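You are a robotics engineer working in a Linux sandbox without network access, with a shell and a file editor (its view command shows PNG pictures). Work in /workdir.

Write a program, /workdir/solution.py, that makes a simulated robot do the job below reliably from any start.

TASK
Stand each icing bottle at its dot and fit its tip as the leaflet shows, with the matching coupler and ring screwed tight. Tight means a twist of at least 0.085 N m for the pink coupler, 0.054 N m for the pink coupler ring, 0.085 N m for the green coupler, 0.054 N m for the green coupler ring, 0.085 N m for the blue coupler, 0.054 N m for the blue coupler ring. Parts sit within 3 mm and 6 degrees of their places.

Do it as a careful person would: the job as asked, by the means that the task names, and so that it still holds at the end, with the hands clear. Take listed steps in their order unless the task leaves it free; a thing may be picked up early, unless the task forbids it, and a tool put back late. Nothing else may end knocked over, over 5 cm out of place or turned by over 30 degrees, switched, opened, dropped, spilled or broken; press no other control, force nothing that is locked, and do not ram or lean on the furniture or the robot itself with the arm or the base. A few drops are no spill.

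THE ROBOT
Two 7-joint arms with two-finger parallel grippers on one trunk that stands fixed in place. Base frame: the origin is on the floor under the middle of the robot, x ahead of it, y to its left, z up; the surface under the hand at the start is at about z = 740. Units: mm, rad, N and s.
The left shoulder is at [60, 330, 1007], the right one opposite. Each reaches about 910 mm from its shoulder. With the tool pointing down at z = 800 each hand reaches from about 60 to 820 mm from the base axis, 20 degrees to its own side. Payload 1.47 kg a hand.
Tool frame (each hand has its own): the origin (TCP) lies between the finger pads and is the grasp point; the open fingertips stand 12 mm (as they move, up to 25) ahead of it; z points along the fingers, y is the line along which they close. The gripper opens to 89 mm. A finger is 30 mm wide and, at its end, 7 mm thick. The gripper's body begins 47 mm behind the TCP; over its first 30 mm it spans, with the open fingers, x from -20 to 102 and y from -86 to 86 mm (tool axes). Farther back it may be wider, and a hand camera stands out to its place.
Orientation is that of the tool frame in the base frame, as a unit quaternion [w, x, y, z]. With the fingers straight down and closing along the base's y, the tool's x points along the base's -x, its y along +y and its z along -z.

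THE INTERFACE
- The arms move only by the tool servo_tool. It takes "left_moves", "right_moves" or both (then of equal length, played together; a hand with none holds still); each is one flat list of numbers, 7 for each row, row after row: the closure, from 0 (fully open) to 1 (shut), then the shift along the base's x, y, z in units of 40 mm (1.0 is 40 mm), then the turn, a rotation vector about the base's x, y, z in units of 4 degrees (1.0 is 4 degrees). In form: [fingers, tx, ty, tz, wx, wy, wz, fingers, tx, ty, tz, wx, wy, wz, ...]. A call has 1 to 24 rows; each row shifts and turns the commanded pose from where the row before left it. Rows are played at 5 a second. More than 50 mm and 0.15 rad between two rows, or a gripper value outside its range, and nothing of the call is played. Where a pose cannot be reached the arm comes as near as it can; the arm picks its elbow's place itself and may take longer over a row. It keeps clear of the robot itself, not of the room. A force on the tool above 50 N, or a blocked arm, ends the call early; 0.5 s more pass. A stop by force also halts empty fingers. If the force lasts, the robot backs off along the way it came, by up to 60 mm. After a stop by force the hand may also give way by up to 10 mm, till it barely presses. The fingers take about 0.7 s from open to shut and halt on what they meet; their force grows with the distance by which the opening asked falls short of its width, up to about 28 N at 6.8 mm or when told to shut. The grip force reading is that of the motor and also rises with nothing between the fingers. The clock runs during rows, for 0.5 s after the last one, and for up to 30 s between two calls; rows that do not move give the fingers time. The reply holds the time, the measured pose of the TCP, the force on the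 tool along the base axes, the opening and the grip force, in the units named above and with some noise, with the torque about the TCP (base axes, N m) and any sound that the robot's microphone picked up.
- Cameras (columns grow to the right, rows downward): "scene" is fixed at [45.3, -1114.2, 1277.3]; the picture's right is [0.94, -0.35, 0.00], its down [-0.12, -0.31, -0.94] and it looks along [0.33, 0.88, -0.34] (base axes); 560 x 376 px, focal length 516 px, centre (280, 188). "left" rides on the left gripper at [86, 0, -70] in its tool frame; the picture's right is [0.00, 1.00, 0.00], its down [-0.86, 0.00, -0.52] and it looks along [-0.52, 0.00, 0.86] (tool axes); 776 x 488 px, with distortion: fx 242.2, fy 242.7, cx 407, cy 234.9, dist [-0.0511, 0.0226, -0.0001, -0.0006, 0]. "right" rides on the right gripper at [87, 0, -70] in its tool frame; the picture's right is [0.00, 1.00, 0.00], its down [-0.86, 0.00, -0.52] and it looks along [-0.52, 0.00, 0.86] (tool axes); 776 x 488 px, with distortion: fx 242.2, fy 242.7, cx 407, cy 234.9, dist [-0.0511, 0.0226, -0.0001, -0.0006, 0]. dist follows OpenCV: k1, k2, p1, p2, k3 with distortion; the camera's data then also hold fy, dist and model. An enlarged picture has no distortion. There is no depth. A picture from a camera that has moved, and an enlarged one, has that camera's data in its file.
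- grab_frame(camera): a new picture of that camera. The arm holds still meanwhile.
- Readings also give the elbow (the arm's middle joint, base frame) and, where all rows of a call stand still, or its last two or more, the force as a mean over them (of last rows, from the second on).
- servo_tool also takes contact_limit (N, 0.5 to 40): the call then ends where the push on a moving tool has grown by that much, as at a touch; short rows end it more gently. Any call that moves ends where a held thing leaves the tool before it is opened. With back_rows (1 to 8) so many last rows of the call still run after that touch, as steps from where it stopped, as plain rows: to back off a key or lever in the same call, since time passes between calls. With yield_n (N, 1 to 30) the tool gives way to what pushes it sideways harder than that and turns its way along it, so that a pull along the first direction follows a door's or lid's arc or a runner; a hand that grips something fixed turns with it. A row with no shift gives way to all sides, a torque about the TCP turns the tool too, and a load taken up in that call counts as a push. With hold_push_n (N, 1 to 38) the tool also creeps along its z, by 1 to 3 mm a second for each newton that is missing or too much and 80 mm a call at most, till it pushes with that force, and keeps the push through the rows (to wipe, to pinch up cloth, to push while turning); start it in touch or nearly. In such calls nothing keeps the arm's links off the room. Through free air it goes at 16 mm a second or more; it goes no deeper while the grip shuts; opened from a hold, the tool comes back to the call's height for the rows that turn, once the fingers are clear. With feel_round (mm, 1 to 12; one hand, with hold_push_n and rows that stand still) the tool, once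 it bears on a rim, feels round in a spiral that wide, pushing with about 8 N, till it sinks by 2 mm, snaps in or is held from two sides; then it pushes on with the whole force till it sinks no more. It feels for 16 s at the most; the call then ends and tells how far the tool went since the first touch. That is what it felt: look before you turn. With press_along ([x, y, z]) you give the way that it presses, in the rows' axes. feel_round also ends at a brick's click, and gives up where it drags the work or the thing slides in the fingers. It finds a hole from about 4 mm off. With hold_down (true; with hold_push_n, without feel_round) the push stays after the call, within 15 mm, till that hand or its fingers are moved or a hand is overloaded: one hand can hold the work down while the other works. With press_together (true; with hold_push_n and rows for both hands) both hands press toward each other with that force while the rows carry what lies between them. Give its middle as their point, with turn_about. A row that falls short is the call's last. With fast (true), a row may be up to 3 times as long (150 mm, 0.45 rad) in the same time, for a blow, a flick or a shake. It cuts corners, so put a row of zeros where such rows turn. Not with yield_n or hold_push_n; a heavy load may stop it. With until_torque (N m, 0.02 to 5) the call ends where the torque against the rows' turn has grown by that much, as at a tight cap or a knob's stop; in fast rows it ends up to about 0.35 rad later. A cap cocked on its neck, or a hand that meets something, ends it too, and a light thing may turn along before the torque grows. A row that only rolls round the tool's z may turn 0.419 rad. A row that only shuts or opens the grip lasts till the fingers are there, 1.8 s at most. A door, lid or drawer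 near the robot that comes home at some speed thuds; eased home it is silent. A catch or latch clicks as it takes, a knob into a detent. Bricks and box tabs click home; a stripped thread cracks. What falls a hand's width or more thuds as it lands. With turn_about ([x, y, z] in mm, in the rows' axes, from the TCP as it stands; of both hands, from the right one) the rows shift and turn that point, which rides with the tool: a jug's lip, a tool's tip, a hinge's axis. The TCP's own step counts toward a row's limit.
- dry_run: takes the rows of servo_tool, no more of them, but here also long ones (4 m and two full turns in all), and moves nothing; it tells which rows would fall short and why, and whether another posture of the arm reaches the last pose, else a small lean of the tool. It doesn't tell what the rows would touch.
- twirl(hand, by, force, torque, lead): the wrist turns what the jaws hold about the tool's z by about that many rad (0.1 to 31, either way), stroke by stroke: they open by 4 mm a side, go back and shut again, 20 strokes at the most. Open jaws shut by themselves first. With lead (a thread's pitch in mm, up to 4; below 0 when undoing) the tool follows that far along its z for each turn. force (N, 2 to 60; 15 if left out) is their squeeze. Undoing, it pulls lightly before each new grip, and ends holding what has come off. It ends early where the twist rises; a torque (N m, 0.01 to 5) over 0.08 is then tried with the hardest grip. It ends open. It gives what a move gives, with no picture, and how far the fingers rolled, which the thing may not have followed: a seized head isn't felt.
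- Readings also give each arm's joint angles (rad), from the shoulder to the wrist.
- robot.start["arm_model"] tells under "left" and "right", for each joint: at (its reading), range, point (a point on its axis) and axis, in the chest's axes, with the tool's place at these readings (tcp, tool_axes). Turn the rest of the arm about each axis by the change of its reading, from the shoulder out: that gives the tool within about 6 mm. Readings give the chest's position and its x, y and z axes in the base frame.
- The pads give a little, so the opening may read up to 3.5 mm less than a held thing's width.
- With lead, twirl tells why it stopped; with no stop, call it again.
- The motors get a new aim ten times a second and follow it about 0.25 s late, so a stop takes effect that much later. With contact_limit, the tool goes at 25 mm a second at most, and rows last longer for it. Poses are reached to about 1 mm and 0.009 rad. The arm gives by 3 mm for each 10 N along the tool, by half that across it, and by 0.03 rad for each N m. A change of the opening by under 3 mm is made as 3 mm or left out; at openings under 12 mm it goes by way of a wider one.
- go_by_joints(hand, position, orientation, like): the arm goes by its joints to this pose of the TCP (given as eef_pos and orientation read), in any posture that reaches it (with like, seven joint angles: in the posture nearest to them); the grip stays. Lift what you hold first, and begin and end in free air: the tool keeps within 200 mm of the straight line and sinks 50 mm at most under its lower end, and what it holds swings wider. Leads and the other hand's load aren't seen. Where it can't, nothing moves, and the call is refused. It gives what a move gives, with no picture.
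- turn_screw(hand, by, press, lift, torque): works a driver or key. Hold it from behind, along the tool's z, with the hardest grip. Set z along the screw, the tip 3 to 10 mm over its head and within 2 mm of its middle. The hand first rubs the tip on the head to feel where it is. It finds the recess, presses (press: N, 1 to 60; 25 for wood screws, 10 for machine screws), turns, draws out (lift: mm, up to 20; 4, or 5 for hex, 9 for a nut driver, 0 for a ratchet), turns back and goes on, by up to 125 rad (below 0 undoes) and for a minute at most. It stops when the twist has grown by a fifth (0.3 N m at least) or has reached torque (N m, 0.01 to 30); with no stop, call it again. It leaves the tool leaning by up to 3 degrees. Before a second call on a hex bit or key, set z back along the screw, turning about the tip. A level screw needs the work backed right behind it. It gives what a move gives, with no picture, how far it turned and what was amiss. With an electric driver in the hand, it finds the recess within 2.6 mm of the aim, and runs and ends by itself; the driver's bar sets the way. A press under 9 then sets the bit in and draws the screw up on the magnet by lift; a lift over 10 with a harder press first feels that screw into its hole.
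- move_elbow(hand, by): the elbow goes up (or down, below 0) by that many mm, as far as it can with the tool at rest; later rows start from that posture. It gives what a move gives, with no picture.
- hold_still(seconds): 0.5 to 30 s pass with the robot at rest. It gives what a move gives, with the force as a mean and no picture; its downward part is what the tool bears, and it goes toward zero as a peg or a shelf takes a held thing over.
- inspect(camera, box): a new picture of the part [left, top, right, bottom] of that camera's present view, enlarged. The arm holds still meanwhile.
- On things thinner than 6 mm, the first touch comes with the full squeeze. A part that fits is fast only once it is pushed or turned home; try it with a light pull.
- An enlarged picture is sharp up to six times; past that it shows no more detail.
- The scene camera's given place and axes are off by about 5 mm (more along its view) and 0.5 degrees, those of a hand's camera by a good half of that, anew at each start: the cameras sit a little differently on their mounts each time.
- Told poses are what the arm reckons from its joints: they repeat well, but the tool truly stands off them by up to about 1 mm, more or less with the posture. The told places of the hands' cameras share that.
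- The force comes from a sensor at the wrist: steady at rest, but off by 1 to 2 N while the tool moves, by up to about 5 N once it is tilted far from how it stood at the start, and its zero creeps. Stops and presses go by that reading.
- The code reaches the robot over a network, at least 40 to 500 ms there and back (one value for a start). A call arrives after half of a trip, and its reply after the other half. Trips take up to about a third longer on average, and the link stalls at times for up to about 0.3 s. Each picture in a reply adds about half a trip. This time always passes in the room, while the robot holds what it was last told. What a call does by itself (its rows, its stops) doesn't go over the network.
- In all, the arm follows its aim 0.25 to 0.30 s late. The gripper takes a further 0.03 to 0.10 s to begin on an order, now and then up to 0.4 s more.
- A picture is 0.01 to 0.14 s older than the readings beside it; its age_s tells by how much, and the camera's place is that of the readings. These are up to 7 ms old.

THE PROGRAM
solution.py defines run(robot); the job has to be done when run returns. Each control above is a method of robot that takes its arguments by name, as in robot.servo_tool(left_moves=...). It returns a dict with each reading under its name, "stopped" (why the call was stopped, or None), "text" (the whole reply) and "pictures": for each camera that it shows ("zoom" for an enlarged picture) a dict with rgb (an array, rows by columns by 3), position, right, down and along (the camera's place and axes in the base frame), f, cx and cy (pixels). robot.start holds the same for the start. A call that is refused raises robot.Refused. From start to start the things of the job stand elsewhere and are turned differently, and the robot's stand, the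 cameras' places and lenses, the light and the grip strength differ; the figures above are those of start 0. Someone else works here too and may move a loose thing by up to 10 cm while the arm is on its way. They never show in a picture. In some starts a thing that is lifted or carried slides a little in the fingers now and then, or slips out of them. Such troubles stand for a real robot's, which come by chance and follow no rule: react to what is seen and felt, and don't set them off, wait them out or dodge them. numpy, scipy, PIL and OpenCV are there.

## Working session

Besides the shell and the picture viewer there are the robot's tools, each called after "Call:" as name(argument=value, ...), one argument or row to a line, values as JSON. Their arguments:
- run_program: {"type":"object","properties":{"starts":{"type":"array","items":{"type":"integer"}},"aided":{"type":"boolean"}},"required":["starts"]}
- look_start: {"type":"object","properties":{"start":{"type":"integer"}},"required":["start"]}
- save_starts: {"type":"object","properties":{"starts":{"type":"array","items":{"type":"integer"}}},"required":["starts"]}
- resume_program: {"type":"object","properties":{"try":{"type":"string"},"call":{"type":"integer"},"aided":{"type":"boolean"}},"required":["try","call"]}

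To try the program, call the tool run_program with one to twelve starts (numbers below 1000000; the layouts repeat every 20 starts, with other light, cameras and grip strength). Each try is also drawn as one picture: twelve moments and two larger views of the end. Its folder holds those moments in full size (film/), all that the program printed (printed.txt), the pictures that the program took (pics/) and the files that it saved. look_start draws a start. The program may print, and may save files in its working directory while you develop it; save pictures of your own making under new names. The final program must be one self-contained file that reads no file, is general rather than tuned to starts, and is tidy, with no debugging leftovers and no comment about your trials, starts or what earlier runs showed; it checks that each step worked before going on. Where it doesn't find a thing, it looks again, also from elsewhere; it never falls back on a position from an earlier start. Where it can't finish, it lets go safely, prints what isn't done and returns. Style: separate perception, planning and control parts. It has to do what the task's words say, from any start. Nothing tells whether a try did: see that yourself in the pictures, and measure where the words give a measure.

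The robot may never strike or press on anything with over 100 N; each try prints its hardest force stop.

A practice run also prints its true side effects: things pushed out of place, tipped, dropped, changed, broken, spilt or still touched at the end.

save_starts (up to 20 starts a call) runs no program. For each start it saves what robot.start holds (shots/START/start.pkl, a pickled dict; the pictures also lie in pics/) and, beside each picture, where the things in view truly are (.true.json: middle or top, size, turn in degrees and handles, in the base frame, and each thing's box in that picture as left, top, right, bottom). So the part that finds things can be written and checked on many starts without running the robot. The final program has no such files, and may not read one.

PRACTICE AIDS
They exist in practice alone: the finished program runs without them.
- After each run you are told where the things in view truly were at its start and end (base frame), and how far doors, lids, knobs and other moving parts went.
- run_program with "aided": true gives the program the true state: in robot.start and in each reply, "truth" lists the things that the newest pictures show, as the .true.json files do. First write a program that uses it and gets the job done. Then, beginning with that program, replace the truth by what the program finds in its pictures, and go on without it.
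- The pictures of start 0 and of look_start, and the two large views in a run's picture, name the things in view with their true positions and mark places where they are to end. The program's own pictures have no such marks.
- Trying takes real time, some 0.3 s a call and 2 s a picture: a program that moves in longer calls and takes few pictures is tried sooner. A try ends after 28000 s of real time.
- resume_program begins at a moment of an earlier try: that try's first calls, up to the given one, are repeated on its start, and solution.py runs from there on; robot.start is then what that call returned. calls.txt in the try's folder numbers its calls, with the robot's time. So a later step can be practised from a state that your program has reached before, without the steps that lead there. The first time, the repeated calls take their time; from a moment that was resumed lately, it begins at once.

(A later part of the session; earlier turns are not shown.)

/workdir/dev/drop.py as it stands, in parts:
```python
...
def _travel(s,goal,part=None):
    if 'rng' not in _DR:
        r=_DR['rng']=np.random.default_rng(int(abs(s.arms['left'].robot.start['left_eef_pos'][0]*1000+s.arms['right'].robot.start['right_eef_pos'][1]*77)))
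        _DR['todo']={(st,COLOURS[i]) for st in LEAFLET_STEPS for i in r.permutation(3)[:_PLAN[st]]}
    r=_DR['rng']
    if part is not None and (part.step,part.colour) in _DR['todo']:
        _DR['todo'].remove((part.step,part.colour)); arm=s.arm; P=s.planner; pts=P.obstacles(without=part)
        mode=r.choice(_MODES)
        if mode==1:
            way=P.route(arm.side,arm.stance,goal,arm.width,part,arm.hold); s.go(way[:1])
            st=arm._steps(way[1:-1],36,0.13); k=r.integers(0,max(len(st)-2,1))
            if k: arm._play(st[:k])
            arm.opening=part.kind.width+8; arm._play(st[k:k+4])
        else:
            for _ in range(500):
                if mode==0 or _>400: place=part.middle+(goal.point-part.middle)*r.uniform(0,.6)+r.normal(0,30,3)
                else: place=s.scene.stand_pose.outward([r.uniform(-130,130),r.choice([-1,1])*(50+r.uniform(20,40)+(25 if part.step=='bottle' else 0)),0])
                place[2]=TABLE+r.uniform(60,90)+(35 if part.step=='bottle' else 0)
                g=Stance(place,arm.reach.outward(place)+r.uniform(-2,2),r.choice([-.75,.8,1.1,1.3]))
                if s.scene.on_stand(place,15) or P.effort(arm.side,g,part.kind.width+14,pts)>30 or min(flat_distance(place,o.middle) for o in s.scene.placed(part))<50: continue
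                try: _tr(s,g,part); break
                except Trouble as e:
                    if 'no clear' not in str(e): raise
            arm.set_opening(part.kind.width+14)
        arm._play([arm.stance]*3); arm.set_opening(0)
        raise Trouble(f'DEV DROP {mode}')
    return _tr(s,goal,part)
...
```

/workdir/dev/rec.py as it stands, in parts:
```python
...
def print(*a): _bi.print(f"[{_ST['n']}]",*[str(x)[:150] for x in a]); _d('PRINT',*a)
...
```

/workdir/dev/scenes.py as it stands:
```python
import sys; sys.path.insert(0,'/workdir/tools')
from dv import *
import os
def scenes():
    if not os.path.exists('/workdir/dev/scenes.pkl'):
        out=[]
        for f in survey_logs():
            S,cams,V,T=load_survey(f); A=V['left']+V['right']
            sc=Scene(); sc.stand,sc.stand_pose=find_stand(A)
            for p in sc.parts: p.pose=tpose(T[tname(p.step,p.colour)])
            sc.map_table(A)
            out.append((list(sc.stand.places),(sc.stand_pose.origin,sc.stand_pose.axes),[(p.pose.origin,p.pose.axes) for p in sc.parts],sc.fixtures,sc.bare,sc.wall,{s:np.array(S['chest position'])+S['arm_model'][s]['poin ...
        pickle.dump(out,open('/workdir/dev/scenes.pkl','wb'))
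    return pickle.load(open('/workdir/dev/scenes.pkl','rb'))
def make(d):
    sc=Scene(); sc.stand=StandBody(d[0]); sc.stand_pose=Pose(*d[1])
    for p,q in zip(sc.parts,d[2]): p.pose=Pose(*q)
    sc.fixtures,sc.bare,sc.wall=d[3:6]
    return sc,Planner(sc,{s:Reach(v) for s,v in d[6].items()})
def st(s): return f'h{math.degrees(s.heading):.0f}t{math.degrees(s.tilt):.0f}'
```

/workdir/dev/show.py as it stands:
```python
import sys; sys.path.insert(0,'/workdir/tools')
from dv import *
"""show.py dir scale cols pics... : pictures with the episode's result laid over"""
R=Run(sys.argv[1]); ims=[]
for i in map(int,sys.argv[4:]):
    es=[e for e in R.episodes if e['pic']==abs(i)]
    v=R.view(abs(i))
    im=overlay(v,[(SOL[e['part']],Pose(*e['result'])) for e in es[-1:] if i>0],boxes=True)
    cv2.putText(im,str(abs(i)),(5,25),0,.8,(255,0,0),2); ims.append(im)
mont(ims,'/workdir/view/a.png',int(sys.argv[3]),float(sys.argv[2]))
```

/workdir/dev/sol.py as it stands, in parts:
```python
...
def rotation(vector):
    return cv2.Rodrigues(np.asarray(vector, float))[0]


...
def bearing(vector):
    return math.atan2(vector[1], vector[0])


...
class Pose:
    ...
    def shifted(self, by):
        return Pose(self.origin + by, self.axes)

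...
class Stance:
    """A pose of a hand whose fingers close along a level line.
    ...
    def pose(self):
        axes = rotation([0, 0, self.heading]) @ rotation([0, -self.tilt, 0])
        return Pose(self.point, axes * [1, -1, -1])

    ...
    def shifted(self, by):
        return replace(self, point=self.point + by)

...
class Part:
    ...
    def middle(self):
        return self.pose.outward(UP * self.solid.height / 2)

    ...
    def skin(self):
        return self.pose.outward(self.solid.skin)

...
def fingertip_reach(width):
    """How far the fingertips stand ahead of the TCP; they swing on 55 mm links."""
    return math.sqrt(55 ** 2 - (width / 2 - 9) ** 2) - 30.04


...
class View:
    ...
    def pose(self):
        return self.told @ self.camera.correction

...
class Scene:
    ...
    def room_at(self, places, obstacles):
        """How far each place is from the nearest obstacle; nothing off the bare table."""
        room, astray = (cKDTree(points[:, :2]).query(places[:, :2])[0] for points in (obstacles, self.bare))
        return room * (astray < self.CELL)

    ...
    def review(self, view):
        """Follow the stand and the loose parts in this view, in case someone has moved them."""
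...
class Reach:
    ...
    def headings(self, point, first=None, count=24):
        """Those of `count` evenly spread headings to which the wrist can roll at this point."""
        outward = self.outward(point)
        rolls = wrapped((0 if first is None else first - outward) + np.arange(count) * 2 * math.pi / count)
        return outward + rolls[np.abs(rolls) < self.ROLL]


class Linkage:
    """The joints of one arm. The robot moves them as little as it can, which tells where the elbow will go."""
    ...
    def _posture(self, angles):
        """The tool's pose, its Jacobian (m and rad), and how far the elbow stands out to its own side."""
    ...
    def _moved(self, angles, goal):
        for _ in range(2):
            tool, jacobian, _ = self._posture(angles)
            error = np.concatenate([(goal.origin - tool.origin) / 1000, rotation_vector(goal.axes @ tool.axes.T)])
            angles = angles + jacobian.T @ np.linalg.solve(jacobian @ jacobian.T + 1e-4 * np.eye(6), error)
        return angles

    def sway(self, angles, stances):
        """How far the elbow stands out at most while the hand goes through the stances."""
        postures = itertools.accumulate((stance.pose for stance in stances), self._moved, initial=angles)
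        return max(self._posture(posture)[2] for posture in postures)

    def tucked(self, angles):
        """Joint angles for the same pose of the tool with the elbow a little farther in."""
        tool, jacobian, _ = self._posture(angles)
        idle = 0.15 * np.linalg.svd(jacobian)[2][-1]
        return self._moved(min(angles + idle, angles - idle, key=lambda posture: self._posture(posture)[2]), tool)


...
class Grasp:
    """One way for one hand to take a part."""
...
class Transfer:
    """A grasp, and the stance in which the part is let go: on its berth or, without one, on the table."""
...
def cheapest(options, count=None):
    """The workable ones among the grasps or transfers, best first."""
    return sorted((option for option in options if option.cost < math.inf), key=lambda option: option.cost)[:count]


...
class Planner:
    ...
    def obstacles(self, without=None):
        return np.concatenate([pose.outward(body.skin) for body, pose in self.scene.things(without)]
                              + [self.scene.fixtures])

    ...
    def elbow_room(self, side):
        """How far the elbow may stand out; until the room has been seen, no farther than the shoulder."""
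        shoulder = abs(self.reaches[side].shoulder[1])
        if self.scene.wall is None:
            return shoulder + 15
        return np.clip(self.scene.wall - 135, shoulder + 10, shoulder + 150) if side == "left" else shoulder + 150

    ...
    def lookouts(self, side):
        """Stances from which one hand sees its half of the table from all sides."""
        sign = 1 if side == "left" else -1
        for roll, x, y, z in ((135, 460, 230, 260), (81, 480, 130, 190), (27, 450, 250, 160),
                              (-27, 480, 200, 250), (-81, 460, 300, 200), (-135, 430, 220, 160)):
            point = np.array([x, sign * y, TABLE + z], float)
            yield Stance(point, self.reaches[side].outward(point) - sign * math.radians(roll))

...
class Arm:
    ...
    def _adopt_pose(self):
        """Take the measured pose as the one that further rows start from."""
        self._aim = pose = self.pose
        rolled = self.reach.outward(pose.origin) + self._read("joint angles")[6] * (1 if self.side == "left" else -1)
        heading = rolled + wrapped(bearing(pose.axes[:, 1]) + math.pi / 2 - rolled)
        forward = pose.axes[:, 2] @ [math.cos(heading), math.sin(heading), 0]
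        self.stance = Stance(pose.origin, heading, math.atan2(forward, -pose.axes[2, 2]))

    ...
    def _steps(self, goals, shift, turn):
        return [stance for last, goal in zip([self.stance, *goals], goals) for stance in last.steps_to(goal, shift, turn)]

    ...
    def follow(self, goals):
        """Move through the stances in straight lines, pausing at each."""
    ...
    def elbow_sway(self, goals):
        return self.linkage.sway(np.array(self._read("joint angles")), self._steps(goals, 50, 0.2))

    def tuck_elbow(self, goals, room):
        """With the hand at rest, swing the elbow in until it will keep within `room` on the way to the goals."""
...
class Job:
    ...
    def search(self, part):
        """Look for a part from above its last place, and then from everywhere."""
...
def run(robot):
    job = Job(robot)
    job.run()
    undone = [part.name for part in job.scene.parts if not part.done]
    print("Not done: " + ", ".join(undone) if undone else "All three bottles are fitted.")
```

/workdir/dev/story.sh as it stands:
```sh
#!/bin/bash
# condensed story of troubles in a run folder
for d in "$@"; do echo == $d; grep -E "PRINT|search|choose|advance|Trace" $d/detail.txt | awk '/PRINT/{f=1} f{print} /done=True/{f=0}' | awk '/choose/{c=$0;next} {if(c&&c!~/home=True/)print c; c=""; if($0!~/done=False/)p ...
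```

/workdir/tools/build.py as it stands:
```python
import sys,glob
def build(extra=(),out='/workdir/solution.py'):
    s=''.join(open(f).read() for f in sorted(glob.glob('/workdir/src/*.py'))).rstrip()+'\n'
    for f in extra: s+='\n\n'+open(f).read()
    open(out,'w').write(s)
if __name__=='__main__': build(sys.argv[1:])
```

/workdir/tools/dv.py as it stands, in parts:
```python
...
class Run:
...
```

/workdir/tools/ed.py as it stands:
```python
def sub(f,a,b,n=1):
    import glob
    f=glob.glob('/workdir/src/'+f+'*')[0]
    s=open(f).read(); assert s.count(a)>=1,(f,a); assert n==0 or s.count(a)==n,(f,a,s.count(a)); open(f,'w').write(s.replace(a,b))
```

Call:
run_program(
  starts=[427,429],
  aided=true,
)

```text
start 427: the program ran to its end; ended at 256 s after 158 calls; force stops 0; side effects: none; picture: runs/024_start427/film.png
truly, at the start (base frame, mm): icing bottle stand middle [492.0, -28.0, 758.0], turned -125.0 degrees; pink icing bottle middle [563.0, 287.0, 787.0], turned 175.0 degrees; gold star tip middle [631.0, -317.0, 757.0], turned -168.0 degrees; green icing bottle middle [627.0, 359.0, 787.0], turned -55.0 degrees; copper leaf tip middle [530.0, -211.0, 757.0], turned -105.0 degrees; blue icing bottle middle [500.0, 187.0, 787.0], turned -120.0 degrees; steel round tip middle [630.0, -212.0, 757.0], turned 66.0 degrees; pink coupler middle [414.0, 169.0, 757.0], turned -180.0 degrees; pink coupler ring middle [484.0, -271.0, 746.0], turned -30.0 degrees; green coupler middle [416.0, 235.0, 757.0], turned 69.0 degrees; green coupler ring middle [537.0, -355.0, 746.0], turned -164.0 degrees; blue coupler middle [452.0, 325.0, 757.0], turned 175.0 degrees; blue coupler ring middle [423.0, -279.0, 746.0], turned 54.0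 degrees; icing bottle leaflet middle [774.0, -30.0, 873.0], turned -91.0 degrees
truly, at the end (base frame, mm): icing bottle stand middle [492.0, -28.0, 758.0], turned -125.0 degrees; pink icing bottle middle [548.0, 35.0, 793.0], turned 146.0 degrees; gold star tip middle [631.0, -317.0, 757.0], turned -168.0 degrees; green icing bottle middle [501.0, -34.0, 793.0], turned -35.0 degrees; copper leaf tip middle [530.0, -211.0, 757.0], turned -105.0 degrees; blue icing bottle middle [452.0, -104.0, 793.0], turned 146.0 degrees; steel round tip middle [630.0, -212.0, 757.0], turned 66.0 degrees; pink coupler middle [414.0, 169.0, 757.0], turned -180.0 degrees; pink coupler ring middle [484.0, -271.0, 746.0], turned -30.0 degrees; green coupler middle [416.0, 235.0, 757.0], turned 69.0 degrees; green coupler ring middle [537.0, -355.0, 746.0], turned -164.0 degrees; blue coupler middle [452.0, 325.0, 757.0], turned 175.0 degrees; blue coupler ring middle [423.0, -279.0, 746.0], turned 54.0 degrees; icing bottle leaflet middle [774.0, -30.0, 873.0], turned -91.0 degrees; letter a type middle [432.0, -735.0, 749.0], turned -5.0 degrees; letter o type middle [502.0, -725.0, 749.0], turned -70.0 degrees
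[92] blue bottle: DEV DROP 2
[158] Not done: pink coupler, green coupler, blue coupler, gold tip, copper tip, steel tip, pink ring, green ring, blue ring
calls 158 time 254

start 429: the program ran to its end; ended at 231 s after 150 calls; force stops 0; side effects: none; picture: runs/024_start429/film.png
truly, at the start (base frame, mm): icing bottle stand middle [446.0, -134.0, 758.0], turned -120.0 degrees; pink icing bottle middle [571.0, 184.0, 787.0], turned 33.0 degrees; gold star tip middle [573.0, -455.0, 757.0], turned -131.0 degrees; green icing bottle middle [441.0, 251.0, 787.0], turned 130.0 degrees; copper leaf tip middle [534.0, -380.0, 757.0], turned 62.0 degrees; blue icing bottle middle [500.0, 60.0, 787.0], turned 134.0 degrees; steel round tip middle [503.0, -322.0, 757.0], turned -116.0 degrees; pink coupler middle [302.0, -50.0, 757.0], turned -80.0 degrees; pink coupler ring middle [342.0, -379.0, 746.0], turned -46.0 degrees; green coupler middle [430.0, 71.0, 757.0], turned -172.0 degrees; green coupler ring middle [468.0, -466.0, 746.0], turned 16.0 degrees; blue coupler middle [341.0, 173.0, 757.0], turned 113.0 degrees; blue coupler ring middle [379.0, -318.0, 746.0], turned -81.0 degrees
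truly, at the end (base frame, mm): icing bottle stand middle [446.0, -134.0, 758.0], turned -120.0 degrees; pink icing bottle middle [497.0, -64.0, 793.0], turned -30.0 degrees; gold star tip middle [573.0, -455.0, 757.0], turned -131.0 degrees; green icing bottle middle [455.0, -138.0, 793.0], turned 151.0 degrees; copper leaf tip middle [534.0, -380.0, 757.0], turned 62.0 degrees; blue icing bottle middle [413.0, -212.0, 793.0], turned 150.0 degrees; steel round tip middle [503.0, -322.0, 757.0], turned -116.0 degrees; pink coupler middle [302.0, -50.0, 757.0], turned -80.0 degrees; pink coupler ring middle [342.0, -379.0, 746.0], turned -46.0 degrees; green coupler middle [430.0, 71.0, 757.0], turned -172.0 degrees; green coupler ring middle [468.0, -466.0, 746.0], turned 16.0 degrees; blue coupler middle [341.0, 173.0, 757.0], turned 113.0 degrees; blue coupler ring middle [379.0, -318.0, 746.0], turned -81.0 degrees; icing bottle leaflet middle [787.0, -148.0, 873.0], turned -97.0 degrees
[88] blue bottle: DEV DROP 2
[150] Not done: pink coupler, green coupler, blue coupler, gold tip, copper tip, steel tip, pink ring, green ring, blue ring
calls 150 time 230
```

```bash
cd /workdir && bash dev/story.sh runs/024_start427 runs/024_start429 | cut -c1-135; grep -hE "STOP|SOUND" runs/024_*/detail.txt | cut -c1-200
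```

```text
== runs/024_start427
[92] blue bottle: DEV DROP 2
[109] search blue bottle [428 88 762. ] lean 90 truth [[427, 89, 762], 90] 
[114] choose blue bottle left [416 81 778] h38 t60 o62 true=True -> [440. 99 799] h38 t-30 c20 
[129] search blue bottle [425 90 787. ] lean 0 truth [[426, 90, 787], 0] 
[153] advance blue bottle done=True 
[158] Not done: pink coupler, green coupler, blue coupler, gold tip, copper tip, steel tip, pink ring, green ring, blue ring
== runs/024_start429
[88] blue bottle: DEV DROP 2
[99] search blue bottle [ 557 -214. 762. ] lean 90 truth [[558, -215, 762], 90] 
[104] choose blue bottle right [ 557 -226 778] h90 t60 o62 true=True -> [ 557 -197 799] h90 t-30 c22 
[120] search blue bottle [ 557 -214 787. ] lean 0 truth [[558, -215, 787], 0] 
[145] advance blue bottle done=True 
[150] Not done: pink coupler, green coupler, blue coupler, gold tip, copper tip, steel tip, pink ring, green ring, blue ring
```

```bash
cd /workdir && sed -i 's/^_PLAN=.*/_PLAN=dict(bottle=3,coupler=2,tip=0,ring=0); _MODES=[0,2]; _STOP="tip"/' dev/drop.py && cat > dev/dragtest.py <<'EOF'
_tf=Planner.transfers; _dragged=set(); _dg=Job.drag
def _transfers(s,part,stances,busy):
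    if not part.stands and part.name not in _dragged:
        pts=s.obstacles(without=part)
        def drags():
            top = np.array([*part.middle[:2], part.skin[:, 2].max() + fingertip_reach(0)])
            for side, reach in s.reaches.items():
                for heading in reach.headings(top,bearing(part.pose.axes[:,2])+math.pi/2,2):
                    start, way = Stance(top, heading), rotation([0, 0, heading])[:, 0] * 55
                    room = [s.scene.room_at(part.skin + way * share, pts).min() for share in (0, 0.5, 1)]
                    if min(room[1:]) > 12:
                        effort = sum(s.effort(side, stance, 0, pts) for stance in (start, start.shifted(way)))
                        yield Transfer(Grasp(side, start, 0, 0, False), start.shifted(way), effort + 300 / room[2])
        yield from cheapest(drags(),4)
    yield from _tf(s,part,stances,busy)
Planner.transfers=_transfers
def _drag(s,part,plan):
    _dragged.add(part.name); _dg(s,part,plan)
Job.drag=_drag
EOF
python tools/build.py dev/rec.py dev/drop.py dev/dragtest.py
```

```text
(no output)
```

Call:
run_program(
  starts=[447,449],
  aided=true,
)

```text
start 447: the program ran to its end; ended at 1260 s after 697 calls; force stops 0; side effects: none; picture: runs/025_start447/film.png
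truly, at the start (base frame, mm): icing bottle stand middle [492.0, -28.0, 758.0], turned -125.0 degrees; pink icing bottle middle [563.0, 287.0, 787.0], turned 175.0 degrees; gold star tip middle [631.0, -317.0, 757.0], turned -168.0 degrees; green icing bottle middle [627.0, 359.0, 787.0], turned -55.0 degrees; copper leaf tip middle [530.0, -211.0, 757.0], turned -105.0 degrees; blue icing bottle middle [500.0, 187.0, 787.0], turned -120.0 degrees; steel round tip middle [630.0, -212.0, 757.0], turned 66.0 degrees; pink coupler middle [414.0, 169.0, 757.0], turned -180.0 degrees; pink coupler ring middle [484.0, -271.0, 746.0], turned -30.0 degrees; green coupler middle [416.0, 235.0, 757.0], turned 69.0 degrees; green coupler ring middle [537.0, -355.0, 746.0], turned -164.0 degrees; blue coupler middle [452.0, 325.0, 757.0], turned 175.0 degrees; blue coupler ring middle [423.0, -279.0, 746.0], turned 54.0 degrees; icing bottle leaflet middle [774.0, -30.0, 873.0], turned -91.0 degrees
truly, at the end (base frame, mm): icing bottle stand middle [492.0, -28.0, 758.0], turned -125.0 degrees; pink icing bottle middle [548.0, 36.0, 793.0], turned 144.0 degrees; gold star tip middle [631.0, -317.0, 757.0], turned -168.0 degrees; green icing bottle middle [339.0, -96.0, 762.0], turned 112.0 degrees; copper leaf tip middle [530.0, -211.0, 757.0], turned -105.0 degrees; blue icing bottle middle [320.0, -35.0, 762.0], turned 129.0 degrees; steel round tip middle [630.0, -212.0, 757.0], turned 66.0 degrees; pink coupler middle [548.0, 36.0, 846.0], turned -173.0 degrees; pink coupler ring middle [484.0, -271.0, 746.0], turned -30.0 degrees; green coupler middle [416.0, 235.0, 757.0], turned 69.0 degrees; green coupler ring middle [537.0, -355.0, 746.0], turned -164.0 degrees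; blue coupler middle [452.0, 325.0, 757.0], turned 175.0 degrees; blue coupler ring middle [423.0, -279.0, 746.0], turned 54.0 degrees; icing bottle leaflet middle [774.0, -30.0, 873.0], turned -91.0 degrees; letter a type middle [432.0, -735.0, 749.0], turned -5.0 degrees; letter o type middle [502.0, -725.0, 749.0], turned -70.0 degrees
[45] pink bottle: DEV DROP 0
[105] pink bottle: the fingers did not close on it
[113] pink bottle: it is not where it was
[187] green bottle: DEV DROP 2
[234] green bottle: it is not to be seen
[249] green bottle: it is not where it was
[298] green bottle: it is not to be seen
[314] green bottle: it is not where it was
[364] green bottle: it is not to be seen
[379] green bottle: it is not where it was
[441] green bottle: it is not to be seen
[482] green bottle: it is not to be seen
[529] green bottle: it is not to be seen
[551] blue bottle: DEV DROP 2
[569] blue bottle: the fingers met something on the way down
[581] blue bottle: the fingers met something on the way down
[593] blue bottle: the fingers met something on the way down
[605] blue bottle: the fingers met something on the way down
[617] blue bottle: the fingers met something on the way down
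[629] blue bottle: the fingers met something on the way down
[641] blue bottle: the fingers met something on the way down
[653] blue bottle: the fingers met something on the way down
[665] blue bottle: the fingers met something on the way down
[697] Not done: green bottle, blue bottle, green coupler, blue coupler, gold tip, copper tip, steel tip, pink ring, green ring, blue ring
calls 697 time 1259

start 449: the program ran to its end; ended at 1228 s after 655 calls; force stops 0; side effects: none; picture: runs/025_start449/film.png
truly, at the start (base frame, mm): icing bottle stand middle [446.0, -134.0, 758.0], turned -120.0 degrees; pink icing bottle middle [571.0, 184.0, 787.0], turned 33.0 degrees; gold star tip middle [573.0, -455.0, 757.0], turned -131.0 degrees; green icing bottle middle [441.0, 251.0, 787.0], turned 130.0 degrees; copper leaf tip middle [534.0, -380.0, 757.0], turned 62.0 degrees; blue icing bottle middle [500.0, 60.0, 787.0], turned 134.0 degrees; steel round tip middle [503.0, -322.0, 757.0], turned -116.0 degrees; pink coupler middle [302.0, -50.0, 757.0], turned -80.0 degrees; pink coupler ring middle [342.0, -379.0, 746.0], turned -46.0 degrees; green coupler middle [430.0, 71.0, 757.0], turned -172.0 degrees; green coupler ring middle [468.0, -466.0, 746.0], turned 16.0 degrees; blue coupler middle [341.0, 173.0, 757.0], turned 113.0 degrees; blue coupler ring middle [379.0, -318.0, 746.0], turned -81.0 degrees
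truly, at the end (base frame, mm): icing bottle stand middle [446.0, -134.0, 758.0], turned -120.0 degrees; pink icing bottle middle [498.0, -66.0, 793.0], turned 150.0 degrees; gold star tip middle [573.0, -455.0, 757.0], turned -131.0 degrees; green icing bottle middle [455.0, -139.0, 793.0], turned 58.0 degrees; copper leaf tip middle [534.0, -380.0, 757.0], turned 62.0 degrees; blue icing bottle middle [413.0, -212.0, 793.0], turned 60.0 degrees; steel round tip middle [503.0, -322.0, 757.0], turned -116.0 degrees; pink coupler middle [498.0, -66.0, 846.0], turned -2.0 degrees; pink coupler ring middle [342.0, -379.0, 746.0], turned -46.0 degrees; green coupler middle [455.0, -139.0, 846.0], turned 6.0 degrees; green coupler ring middle [468.0, -466.0, 746.0], turned 16.0 degrees; blue coupler middle [413.0, -212.0, 846.0], turned -173.0 degrees; blue coupler ring middle [379.0, -318.0, 746.0], turned -81.0 degrees; icing bottle leaflet middle [787.0, -148.0, 873.0], turned -97.0 degrees
[47] pink bottle: DEV DROP 2
[154] green bottle: DEV DROP 0
[243] blue bottle: DEV DROP 2
[335] blue bottle: the arm fell short
[390] pink coupler: DEV DROP 0
[440] pink coupler: the arm fell short
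[515] blue coupler: DEV DROP 2
[655] Not done: gold tip, copper tip, steel tip, pink ring, green ring, blue ring
calls 655 time 1227
```

```bash
cd /workdir && bash dev/story.sh runs/025_start447 runs/025_start449 | cut -c1-135; grep -hE "STOP|SOUND" runs/025_*/detail.txt | cut -c1-200
```

```text
== runs/025_start447
[45] pink bottle: DEV DROP 0
[56] search pink bottle [550 257 762. ] lean 90 truth [[551, 258, 762], 90] 
[61] choose pink bottle left [550 257 808] h-19 t0 o0 true=False -> [602 239 808] h-19 t0 c15 
[70] search pink bottle [601 240 762. ] lean 90 truth [[601, 241, 762], 90] 
[76] choose pink bottle left [600 238 779] h-109 t0 o62 true=True -> [350 18 779] h-77 t0 c10 
[92] search pink bottle [348 18 762. ] lean 90 truth [[349, 19, 762], 90] 
[98] choose pink bottle right [350 11. 780] h103 t45 o62 true=True -> [344 37 794] h103 t-45 c20 
[105] pink bottle: the fingers did not close on it
[110] choose pink bottle right [350 11. 780] h103 t45 o62 true=True -> [344 37 794] h103 t-45 c20 
[113] pink bottle: it is not where it was
[120] search pink bottle [398. 82. 762.] lean 90 truth [[397, 82, 762], 90] 
[128] choose pink bottle left [399. 74 780] h98 t45 o62 true=True -> [395 100. 799] h98 t-38 c25 
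[145] search pink bottle [397 88 787. ] lean 0 truth [[397, 89, 787], 0] 
[170] advance pink bottle done=True 
[187] green bottle: DEV DROP 2
[234] green bottle: it is not to be seen
[243] search green bottle [341 -63 762. ] lean 90 truth [[343, -66, 768], 90] 
[245] choose green bottle left [349 -63 780] h-180 t45 o62 true=True -> [322 -63 794] h-180 t-45 c25 
[249] green bottle: it is not where it was
[298] green bottle: it is not to be seen
[307] search green bottle [341 -64. 762. ] lean 90 truth [[343, -66, 768], 90] 
[309] choose green bottle left [349 -64 780] h-180 t45 o62 true=True -> [322 -64. 794] h-180 t-45 c25 
[314] green bottle: it is not where it was
[364] green bottle: it is not to be seen
[373] search green bottle [341 -64. 762. ] lean 90 truth [[343, -66, 768], 90] 
[375] choose green bottle left [349 -64. 780] h-180 t45 o62 true=True -> [322 -64 794] h-180 t-45 c25 
[379] green bottle: it is not where it was
[441] green bottle: it is not to be seen
[551] blue bottle: DEV DROP 2
[562] search blue bottle [320 -35 762. ] lean 90 truth [[320, -35, 762], 90] 
[567] choose blue bottle left [321 -33 779] h-141 t0 o62 true=True -> [371 51 779] h-132 t0 c10 
[569] blue bottle: the fingers met something on the way down
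[579] choose blue bottle left [321 -33 779] h-141 t0 o62 true=True -> [371 51 779] h-132 t0 c10 
[581] blue bottle: the fingers met something on the way down
[591] choose blue bottle left [322. -34. 779] h-141 t0 o62 true=True -> [371 51 779] h-132 t0 c10 
[593] blue bottle: the fingers met something on the way down
[603] choose blue bottle left [321 -33 779] h-141 t0 o62 true=True -> [371 51 779] h-132 t0 c10 
[605] blue bottle: the fingers met something on the way down
[615] choose blue bottle left [321 -33 779] h-141 t0 o62 true=True -> [371 51 779] h-132 t0 c10 
[617] blue bottle: the fingers met something on the way down
[627] choose blue bottle left [321 -33 779] h-141 t0 o62 true=True -> [371 51 779] h-132 t0 c10 
[629] blue bottle: the fingers met something on the way down
[639] choose blue bottle left [321 -33 779] h-141 t0 o62 true=True -> [371 51 779] h-132 t0 c10 
[641] blue bottle: the fingers met something on the way down
[651] choose blue bottle left [321 -33 779] h-141 t0 o62 true=True -> [371 51 779] h-132 t0 c10 
[653] blue bottle: the fingers met something on the way down
[663] choose blue bottle left [321 -33 779] h-141 t0 o62 true=True -> [371 51 779] h-132 t0 c10 
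[665] blue bottle: the fingers met something on the way down
[693] advance pink coupler done=True 
[697] Not done: green bottle, blue bottle, green coupler, blue coupler, gold tip, copper tip, steel tip, pink ring, green ring, bl
== runs/025_start449
[47] pink bottle: DEV DROP 2
[62] search pink bottle [ 312 -103 762. ] lean 90 truth [[313, -103, 762], 90] 
[73] choose pink bottle left [ 310 -103 779] h-157 t0 o54 true=True -> [308 58 779] h-137 t0 c17 
[90] search pink bottle [311 59 762. ] lean 90 truth [[312, 60, 762], 90] 
[95] choose pink bottle left [305 53 780] h43 t45 o62 true=True -> [325 72 794] h43 t-45 c19 
[112] search pink bottle [310 57 787. ] lean 0 truth [[311, 58, 787], 0] 
[137] advance pink bottle done=True 
[154] green bottle: DEV DROP 0
[166] search green bottle [441 86 762. ] lean 90 truth [[441, 87, 762], 90] 
[172] choose green bottle right [440 87 808] h116 t0 o0 true=False -> [416 136 808] h116 t0 c20 
[183] search green bottle [418 138 762. ] lean 90 truth [[419, 140, 762], 90] 
[188] choose green bottle left [411 135 780] h26 t45 o62 true=True -> [435 147 794] h26 t-45 c21 
[203] search green bottle [416 139. 787. ] lean 0 truth [[417, 139, 787], 0] 
[226] advance green bottle done=True 
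[243] blue bottle: DEV DROP 2
[254] search blue bottle [ 575 -125 762. ] lean 90 truth [[576, -126, 762], 90] 
[259] choose blue bottle right [ 574 -128 779] h72 t15 o62 true=True -> [467 97 779] h46 t15 c15 
[276] search blue bottle [469 99. 762. ] lean 90 truth [[470, 99, 762], 90] 
[282] choose blue bottle right [469 99 808] h137 t0 o0 true=False -> [429 137 808] h137 t0 c16 
[292] search blue bottle [432 133 762. ] lean 90 truth [[433, 134, 762], 90] 
[297] choose blue bottle left [423 124 778] h46 t60 o62 true=True -> [443 145 799] h46 t-30 c19 
[313] search blue bottle [429. 132 787. ] lean 0 truth [[429, 132, 787], 0] 
[335] blue bottle: the arm fell short
[350] search blue bottle [432 133 787. ] lean 0 truth [[433, 134, 787], 0] 
[375] advance blue bottle done=True 
[390] pink coupler: DEV DROP 0
[403] search pink coupler [317 -26 754. ] lean 121 truth [[318, -27, 754], 123] 
[409] choose pink coupler left [317 -27 802] h-45 t0 o0 true=False -> [356 -65 802] h-45 t0 c23 
[418] search pink coupler [334 -31 754. ] lean 121 truth [[334, -32, 754], 123] 
[424] choose pink coupler left [333 -37 778] h75 t-30 o54 true=True -> [328. -56 769] h75 t49 c35 
[437] search pink coupler [330. -48 757] lean 0 truth [[330, -48, 757], 0] 
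[440] pink coupler: the arm fell short
[469] advance pink coupler done=True 
[515] blue coupler: DEV DROP 2
[528] search blue coupler [ 547 -179 754. ] lean 121 truth [[548, -179, 754], 123] 
[533] choose blue coupler right [ 547 -178 802] h-82 t0 o0 true=False -> [ 555 -233 802] h-82 t0 c14 
[542] search blue coupler [ 569. -163 754. ] lean 121 truth [[569, -163, 754], 123] 
[547] choose blue coupler right [ 564 -154 777] h-61 t0 o54 true=True -> [337. 8 777] h-70 t0 c11 
[561] search blue coupler [330 -6 754. ] lean 121 truth [[331, -6, 754], 123] 
[566] choose blue coupler right [328 -3 778] h138 t45 o54 true=True -> [311 11 769] h138 t-34 c33 
[582] search blue coupler [359 -27 754. ] lean 121 truth [[360, -27, 754], 123] 
[587] choose blue coupler right [356. -19 777] h111 t0 o54 true=True -> [387 58 777] h109 t0 c10 
[603] search blue coupler [386 48 754. ] lean 121 truth [[387, 49, 754], 122] 
[609] choose blue coupler right [383 55 777] h-60 t-15 o54 true=True -> [374 71 766] h-60 t64 c37 
[624] search blue coupler [379 75 757] lean 0 truth [[380, 75, 757], 0] 
[650] advance blue coupler done=True 
[655] Not done: gold tip, copper tip, steel tip, pink ring, green ring, blue ring
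[399 742s] STOP servo_tool stopped in row 3 (left hand): the arm was blocked (forearm on something outside); the commanded pose is now the measured one
[400 742s] STOP go_by_joints stopped (left hand): the arm was blocked; the commanded pose is now the measured one
[409 761s] STOP servo_tool stopped in row 16 (left hand): the arm was blocked (forearm on something outside); the commanded pose is now the measured one
```

```bash
cd /workdir && grep -l "STOP" runs/025_*/detail.txt; cat dev/t21.py; cd dev; python t21.py ../runs/025_start447 394 401 left | cut -c1-200; python t21.py ../runs/025_start449 328 337 left | cut -c1-200; python t21.py ../runs/025_start449 436 441 left | cut -c1-200; grep -E "^\[(31[0-9]|32[0-9]|33[0-5]|43[7-9]|440) " ../runs/025_start449/detail.txt | grep choose | cut -c1-170; grep "green bottle" ../runs/025_start447/detail.txt | grep -E "^\[(24[0-9])" | cut -c1-140
```

```text
runs/025_start447/detail.txt
import sys,pickle,numpy as np
np.set_printoptions(suppress=True,precision=2,linewidth=200)
L=pickle.load(open(sys.argv[1]+'/log.pkl','rb')); a,b,side=int(sys.argv[2]),int(sys.argv[3]),sys.argv[4]; n=0
for name,k,e in L['log']:
    if isinstance(e,str):
        if a<=n<=b: print('REFUSED',name,{x:np.array(y).reshape(-1,7)[:3] for x,y in k.items()})
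        continue
    n+=1
    if a<=n<=b and side+'_eef_pos' in e and name!='dry_run' and (side+'_moves' in k or k.get('hand')==side):
        print(n,name[:6],len(k.get(side+'_moves',[]))//7,np.round(e[side+'_eef_pos']),np.array(e[side+'_joint angles']),np.round(e[side+'_elbow']),(e['stopped'] or '')[:50])
394 servo_ 6 [481.  14. 840.] [ 2.86 -0.62 -2.09  1.95 -0.65  0.97  1.88] [ 256.  339. 1231.] 
396 servo_ 3 [481.  13. 867.] [ 2.83 -0.58 -2.04  1.93 -0.61  1.02  1.86] [ 246.  341. 1239.] 
397 go_by_ 0 [481.  13. 866.] [ 2.97 -0.46 -2.23  1.94 -0.45  0.95  1.75] [ 225.  317. 1254.] 
398 servo_ 24 [461. 203. 988.] [ 1.94 -0.98 -1.18  2.1  -0.88  1.56 -1.21] [ 189.  528. 1188.] 
399 servo_ 5 [460. 203. 994.] [ 1.93 -0.96 -1.16  2.09 -0.87  1.56 -1.29] [ 186.  527. 1191.] stopped in row 3 (left hand): the arm was blocked 
400 go_by_ 0 [459. 202. 996.] [ 1.93 -0.95 -1.16  2.09 -0.85  1.56 -1.3 ] [ 185.  526. 1193.] stopped (left hand): the arm was blocked; the comm
401 servo_ 6 [480. 130. 930.] [ 2.19 -0.81 -1.46  2.06 -0.84  1.31 -0.8 ] [ 224.  470. 1212.] 
329 servo_ 3 [ 409. -214.  870.] [ 0.69  0.74  0.46  1.32 -0.33  1.15 -0.9 ] [ 225.  163. 1190.] 
330 servo_ 3 [ 408. -214.  852.] [ 0.69  0.76  0.45  1.35 -0.34  1.1  -0.9 ] [ 228.  161. 1186.] 
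331 servo_ 3 [ 412. -213.  850.] [ 0.69  0.77  0.45  1.34 -0.34  1.1  -0.9 ] [ 229.  161. 1184.] 
332 servo_ 3 [ 412. -213.  848.] [ 0.69  0.77  0.45  1.34 -0.34  1.1  -0.9 ] [ 230.  161. 1184.] 
333 servo_ 3 [ 412. -213.  849.] [ 0.69  0.77  0.45  1.34 -0.34  1.1  -0.9 ] [ 230.  161. 1184.] 
334 servo_ 8 [ 412. -213.  820.] [ 0.69  0.81  0.43  1.36 -0.35  1.04 -0.89] [ 234.  157. 1175.] 
335 servo_ 8 [ 413. -213.  815.] [ 0.69  0.82  0.43  1.36 -0.36  1.04 -0.89] [ 236.  155. 1172.] 
336 servo_ 22 [432. 133. 823.] [ 0.26  0.08  0.23  2.41 -0.04  0.66 -0.24] [ 129.  300. 1295.] 
337 servo_ 14 [433. 133. 809.] [ 0.26  0.12  0.23  2.41 -0.05  0.61 -0.24] [ 140.  297. 1292.] stopped in row 11 (left hand): the force on the to
436 servo_ 6 [328. -47. 841.] [ 0.09  0.25  0.88  2.23 -0.28  0.77  0.21] [ 161.  280. 1283.] 
438 servo_ 14 [ 389.  341. 1011.] [-0.41 -0.54  0.31  2.38  0.16  1.28 -0.19] [ -31.  272. 1284.] 
[314 540s] choose blue bottle left [429.  132.3 808.4] h-43 t0 o62 true=True -> [ 412.7 -212.4  814.4] h-120 t0 home=True c11.1 cpu 0.1
[318 543s] choose blue bottle left [428.9 132.  808.4] h-43 t0 o62 true=True -> [ 412.7 -212.4  814.4] h-120 t0 home=True c11.0 cpu 0.1
[439 746s] choose pink coupler right [330.  -48.1 767.2] h16 t0 o54 true=True -> [496.8 -64.9 863.2] h16 t0 home=True c12.8 cpu 0.4
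[243 419s] match_near green bottle pic 75 e0.30 p0.94 s0.97 moved [-2.2 -1.6  0. ] [-0.   0.   0.2] err [-1.7 -2.2  6. ] tilt 90
[243 419s] match_near green bottle pic 75 e0.31 p0.94 s0.97 moved [ 0. -0.  0.] [-0.   0.   0.1] err [-1.6 -2.3  6. ] tilt 90
[243 419s] search green bottle [341.4 -63.7 762. ] lean 90 truth [[343.0, -66.0, 768.0], 90] cpu 0.8
[245 424s] choose green bottle left [349.3 -63.7 780.7] h-180 t45 o62 true=True -> [322.4 -63.7 794.9] h-180 t-45 home=False c25.6 cpu 0.1
[249 432s] match_near green bottle pic 77 e0.17 p0.97 s1.00 moved [-2.1  0.3 -2.1] [-0.5 -0.   0.5] err [-5.2  2.   3.3] tilt 90
[249 432s] match_near green bottle pic 77 e0.20 p0.95 s1.00 moved [-0.2 -0.  -0.2] [-0. -0.  0.] err [-5.8  2.   2.7] tilt 90
[249 432s] PRINT green bottle: it is not where it was
```

```bash
cd /workdir && python - <<'EOF'
import pickle,numpy as np
np.set_printoptions(suppress=True,precision=2,linewidth=200)
for d,ns in (('025_start449',(334,335,440)),('025_start447',(398,399))):
    L=pickle.load(open(f'runs/{d}/log.pkl','rb')); n=0
    for name,k,e in L['log']:
        if isinstance(e,str): continue
        n+=1
        if n in ns:
            h='left' if 'left_moves' in k else 'right'; R=np.array(k[h+'_moves']).reshape(-1,7)
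            print(d,n,h,len(R),'sum',R[:,1:4].sum(0)*40,R[:,4:].sum(0)*4,{a:b for a,b in k.items() if 'moves' not in a},e[h+'_eef_pos'],e[h+'_wrist_force'],e[h+'_joint angles'],e[h+'_elbow'],e['stopped'])
            print('   ',[l[:200] for l in e['text'].split('\n') if not any(x in l for x in ('left_','right_','chest','time'))][:4])
EOF
grep -E "survey" runs/025_start447/detail.txt | cut -c1-60; grep -E "^\[(32[0-9]|33[0-7]) " runs/025_start449/detail.txt | cut -c1-170; python dev/show.py runs/025_start447 0.6 2 -74 75
```

```text
025_start449 334 left 8 sum [  0.   0. -28.] [ 0.  0. -0.] {'contact_limit': 8} [412.1, -213.2, 820.5] [-1.2, 0.0, -1.9] [0.693, 0.808, 0.435, 1.363, -0.354, 1.045, -0.894] [233.9, 157.0, 1174.9] None
    ["left joints allow a turn about the tool's z of: [2.443, -4.363]"]
025_start449 335 left 8 sum [  0.     0.   -10.05] [ 0.  0. -0.] {'contact_limit': 8} [412.7, -213.3, 814.7] [-1.9, 2.3, 4.1] [0.693, 0.819, 0.433, 1.361, -0.358, 1.038, -0.894] [236.1, 154.9, 1171.9] None
    ["left joints allow a turn about the tool's z of: [2.443, -4.363]"]
025_start449 440 right 18 sum [  43.25  521.86 -175.78] [-0.    0.   16.26] {} [326.0, -49.0, 826.9] [0.1, -0.1, 0.0] [0.447, -0.033, 0.365, 2.532, 0.03, 0.639, 0.496] [87.0, -296.2, 1301.2] None
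    ["right joints allow a turn about the tool's z of: [2.443, -3.491]"]
025_start447 398 left 24 sum [-18.58 193.07 119.02] [  -0.07   -0.08 -173.08] {} [460.9, 203.1, 988.0] [0.0, -0.3, -0.2] [1.943, -0.976, -1.18, 2.098, -0.876, 1.564, -1.213] [188.9, 527.9, 1188.0] None
    ["left joints allow a turn about the tool's z of: [2.094, -4.887]", 'the left forearm leant on something, up to 29 N']
025_start447 399 left 5 sum [-2.32 24.13 14.88] [ -0.01   0.01 -21.64] {} [460.3, 202.7, 994.4] [-0.1, -0.3, 0.0] [1.934, -0.963, -1.164, 2.093, -0.866, 1.564, -1.293] [186.1, 527.0, 1191.1] stopped in row 3 (left hand): the arm was blocked (forearm on something outside); the commanded pose is now the measured one
    ["left joints allow a turn about the tool's z of: [1.92, -4.887]", 'the left forearm leant on something, up to 58 N', 'hardest press of base, trunk or arm so far: 58 N', 'stops so far: 1']
[28 42s] survey wall 580.0 pink bottle:1 green bottle:1 blue
[326 556s] match_gripped blue bottle pic 85 e0.58 p0.79 s0.91 moved [-0.8  0.3 -0. ] [-0.  -0.   0.2] err [-0.9  0.4 -0. ] tilt 0
[328 561s] match_held blue bottle pic 86 e0.65 p0.85 s0.91 moved [ 0.6  0.1 -0. ] [ 0.   0.4 -0. ] err [-0.   0.5 -0.8] tilt 0
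[335 573s] PRINT blue bottle: the arm fell short
[337 581s] touch [433.1, 133.4, 808.7] [-0.9, 0.8, 0.0]
```

View /workdir/view/a.png

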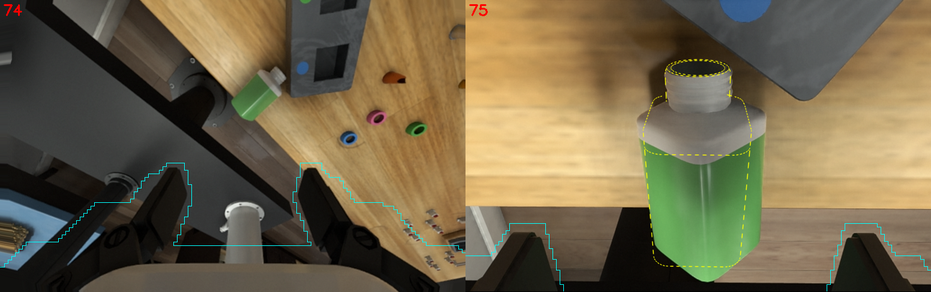

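```bash
cd /workdir && cat > dev/lean.py <<'EOF'
import sys,glob,pickle,re,numpy as np
for d in sorted(sum((glob.glob(a) for a in sys.argv[1:]),[])):
    try: L=pickle.load(open(d+'/log.pkl','rb'))
    except Exception: continue
    m=re.search(r'wall (\d+)',open(d+'/detail.txt').read()); wall=int(m.group(1)) if m else 0
    n=0; ev=[]; worst=(-999,0); tucks=0
    for name,k,e in L['log']:
        if isinstance(e,str): continue
        n+=1; tucks+=name in('go_by_joints','move_elbow')
        ev+=[(n,l[:60]) for l in e['text'].split('\n') if 'leant' in l or 'touch' in l and 'hand' in l]
        if 'left_elbow' in e and n>1: worst=max(worst,(round(e['left_elbow'][1]-wall),n))
    print(d[-12:],'wall',wall,'elbow-wall',worst,'tucks',tucks,ev[:3])
EOF
python dev/lean.py "runs/01[89]*" "runs/02[1345]*"
```

```text
018_start402 wall 480 elbow-wall (-164, 16) tucks 3 []
018_start407 wall 580 elbow-wall (-177, 15) tucks 3 []
018_start408 wall 480 elbow-wall (-139, 14) tucks 1 []
018_start409 wall 480 elbow-wall (-137, 13) tucks 1 []
018_start410 wall 580 elbow-wall (-231, 15) tucks 3 []
018_start411 wall 530 elbow-wall (-190, 59) tucks 5 []
018_start412 wall 680 elbow-wall (-237, 15) tucks 3 []
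018_start413 wall 680 elbow-wall (-262, 84) tucks 3 []
018_start414 wall 480 elbow-wall (-136, 345) tucks 1 []
018_start415 wall 680 elbow-wall (-189, 14) tucks 2 []
018_start417 wall 480 elbow-wall (-143, 16) tucks 2 []
018_start418 wall 530 elbow-wall (-171, 63) tucks 2 []
019_start420 wall 680 elbow-wall (-217, 121) tucks 4 []
019_start421 wall 530 elbow-wall (-155, 188) tucks 4 []
019_start423 wall 530 elbow-wall (-112, 674) tucks 11 [(674, 'the left forearm leant on something, up to 38 N')]
019_start424 wall 680 elbow-wall (-174, 13) tucks 1 []
019_start425 wall 580 elbow-wall (-91, 265) tucks 5 []
019_start426 wall 530 elbow-wall (-167, 291) tucks 7 []
021_start427 wall 580 elbow-wall (-170, 347) tucks 3 []
021_start429 wall 480 elbow-wall (-125, 460) tucks 9 []
021_start436 wall 630 elbow-wall (-163, 988) tucks 18 []
021_start439 wall 680 elbow-wall (-157, 953) tucks 28 []
023_start440 wall 680 elbow-wall (-214, 15) tucks 6 []
023_start443 wall 530 elbow-wall (-152, 12) tucks 10 []
023_start446 wall 530 elbow-wall (-127, 15) tucks 8 []
023_start451 wall 530 elbow-wall (-172, 15) tucks 9 []
024_start427 wall 580 elbow-wall (-209, 62) tucks 3 []
024_start429 wall 480 elbow-wall (-140, 15) tucks 3 []
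025_start447 wall 580 elbow-wall (-52, 398) tucks 18 [(398, 'the left forearm leant on something, up to 29 N'), (399, 'the left forearm leant on something, up to 58 N'), (400, 'the left forearm leant on something, up to 31 N')]
025_start449 wall 480 elbow-wall (-141, 15) tucks 4 []
```

```bash
cd /workdir && python - <<'EOF'
import sys; sys.path.insert(0,'tools')
from ed import sub
sub('60','''            arm.tuck_elbow(way + work, room - 5)
        arm.follow(way)
''','''            arm.tuck_elbow(way + work, room - 5)
        if arm.elbow_sway(way + work) > room:   # the way across has to be taken in stages
            for stop in arm.steps(way[:-1], 150, 0.7):
                arm.tuck_elbow([stop], room - 5)
                arm.follow([stop])
            way = way[-1:]
            arm.tuck_elbow(way + work, room - 5)
        arm.follow(way)
''')
sub('50','_steps(','steps(',0)
EOF
sed -i 's/arm._steps(/arm.steps(/' dev/drop.py
cat > dev/t30.py <<'EOF'
from scenes import *
R=Run('../runs/025_start447'); S=R.start; L=[e for n,k,e in R.log if not isinstance(e,str)]
lk=Linkage(S['arm_model']['left'],S['chest position']); q=np.array(L[395]['left_joint angles'])
class Rb: start=S
a=Arm(Rb,'left'); a.reading=L[395]; a._adopt_pose(); print(st(a.stance),a.stance.point)
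sc,P=make(scenes()[7]); goal=next(P.lookouts('left')); print(st(goal),goal.point,P.elbow_room('left'))
def tuck(q,stances,room):
    ps=[q]; sw=[lk.sway(q,stances)]
    while sw[-1]>room and len(ps)<15: ps.append(lk.tucked(ps[-1])); sw.append(lk.sway(ps[-1],stances))
    print(np.round(sw)); return ps[np.argmin(sw)]
q=tuck(q,a.steps([goal],50,.2),440)
for stop in a.steps([goal],150,.7):
    ss=a.steps([stop],50,.2); q=tuck(q,ss,440)
    for s in ss: q=lk._moved(q,s.pose)
    a.stance=stop; print(q,lk._posture(q)[2])
EOF
cd dev; python t30.py
```

```text
h46t0 [481.2  13.1 866.6]
h-149t0 [ 460.  230. 1000.] 445.0
[551. 546. 536. 506. 325.]
[321.]
[ 2.86 -0.28 -2.23  2.04 -0.27  0.95  0.9 ] 320.90849061414684
[325.]
[ 2.61 -0.12 -2.07  2.11 -0.13  0.98  0.05] 321.64259120681413
[322.]
[ 2.48  0.09 -2.08  2.15  0.1   1.04 -0.89] 292.40714022652554
[292.]
[ 2.55  0.22 -2.27  2.17  0.19  1.12 -1.73] 279.68206586486747
[281.]
[ 2.63  0.28 -2.46  2.17  0.19  1.2  -2.51] 280.9510994212403
```

```bash
cd /workdir && python tools/build.py dev/rec.py
cat > dev/check.py <<'EOF'
import sys,glob,pickle,re,numpy as np
"""summary of a batch from the logs: check.py glob"""
for d in sorted(glob.glob(sys.argv[1])):
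    D=open(d+'/detail.txt').read()
    print(d[-12:],[re.sub(r' \d+s\] PRINT','',l)[:70] for l in D.split('\n') if 'PRINT' in l and 'All three' not in l or 'STOP' in l or 'SOUND' in l or 'REFUSED' in l or 'Traceback' in l])
EOF
```

```text
(no output)
```

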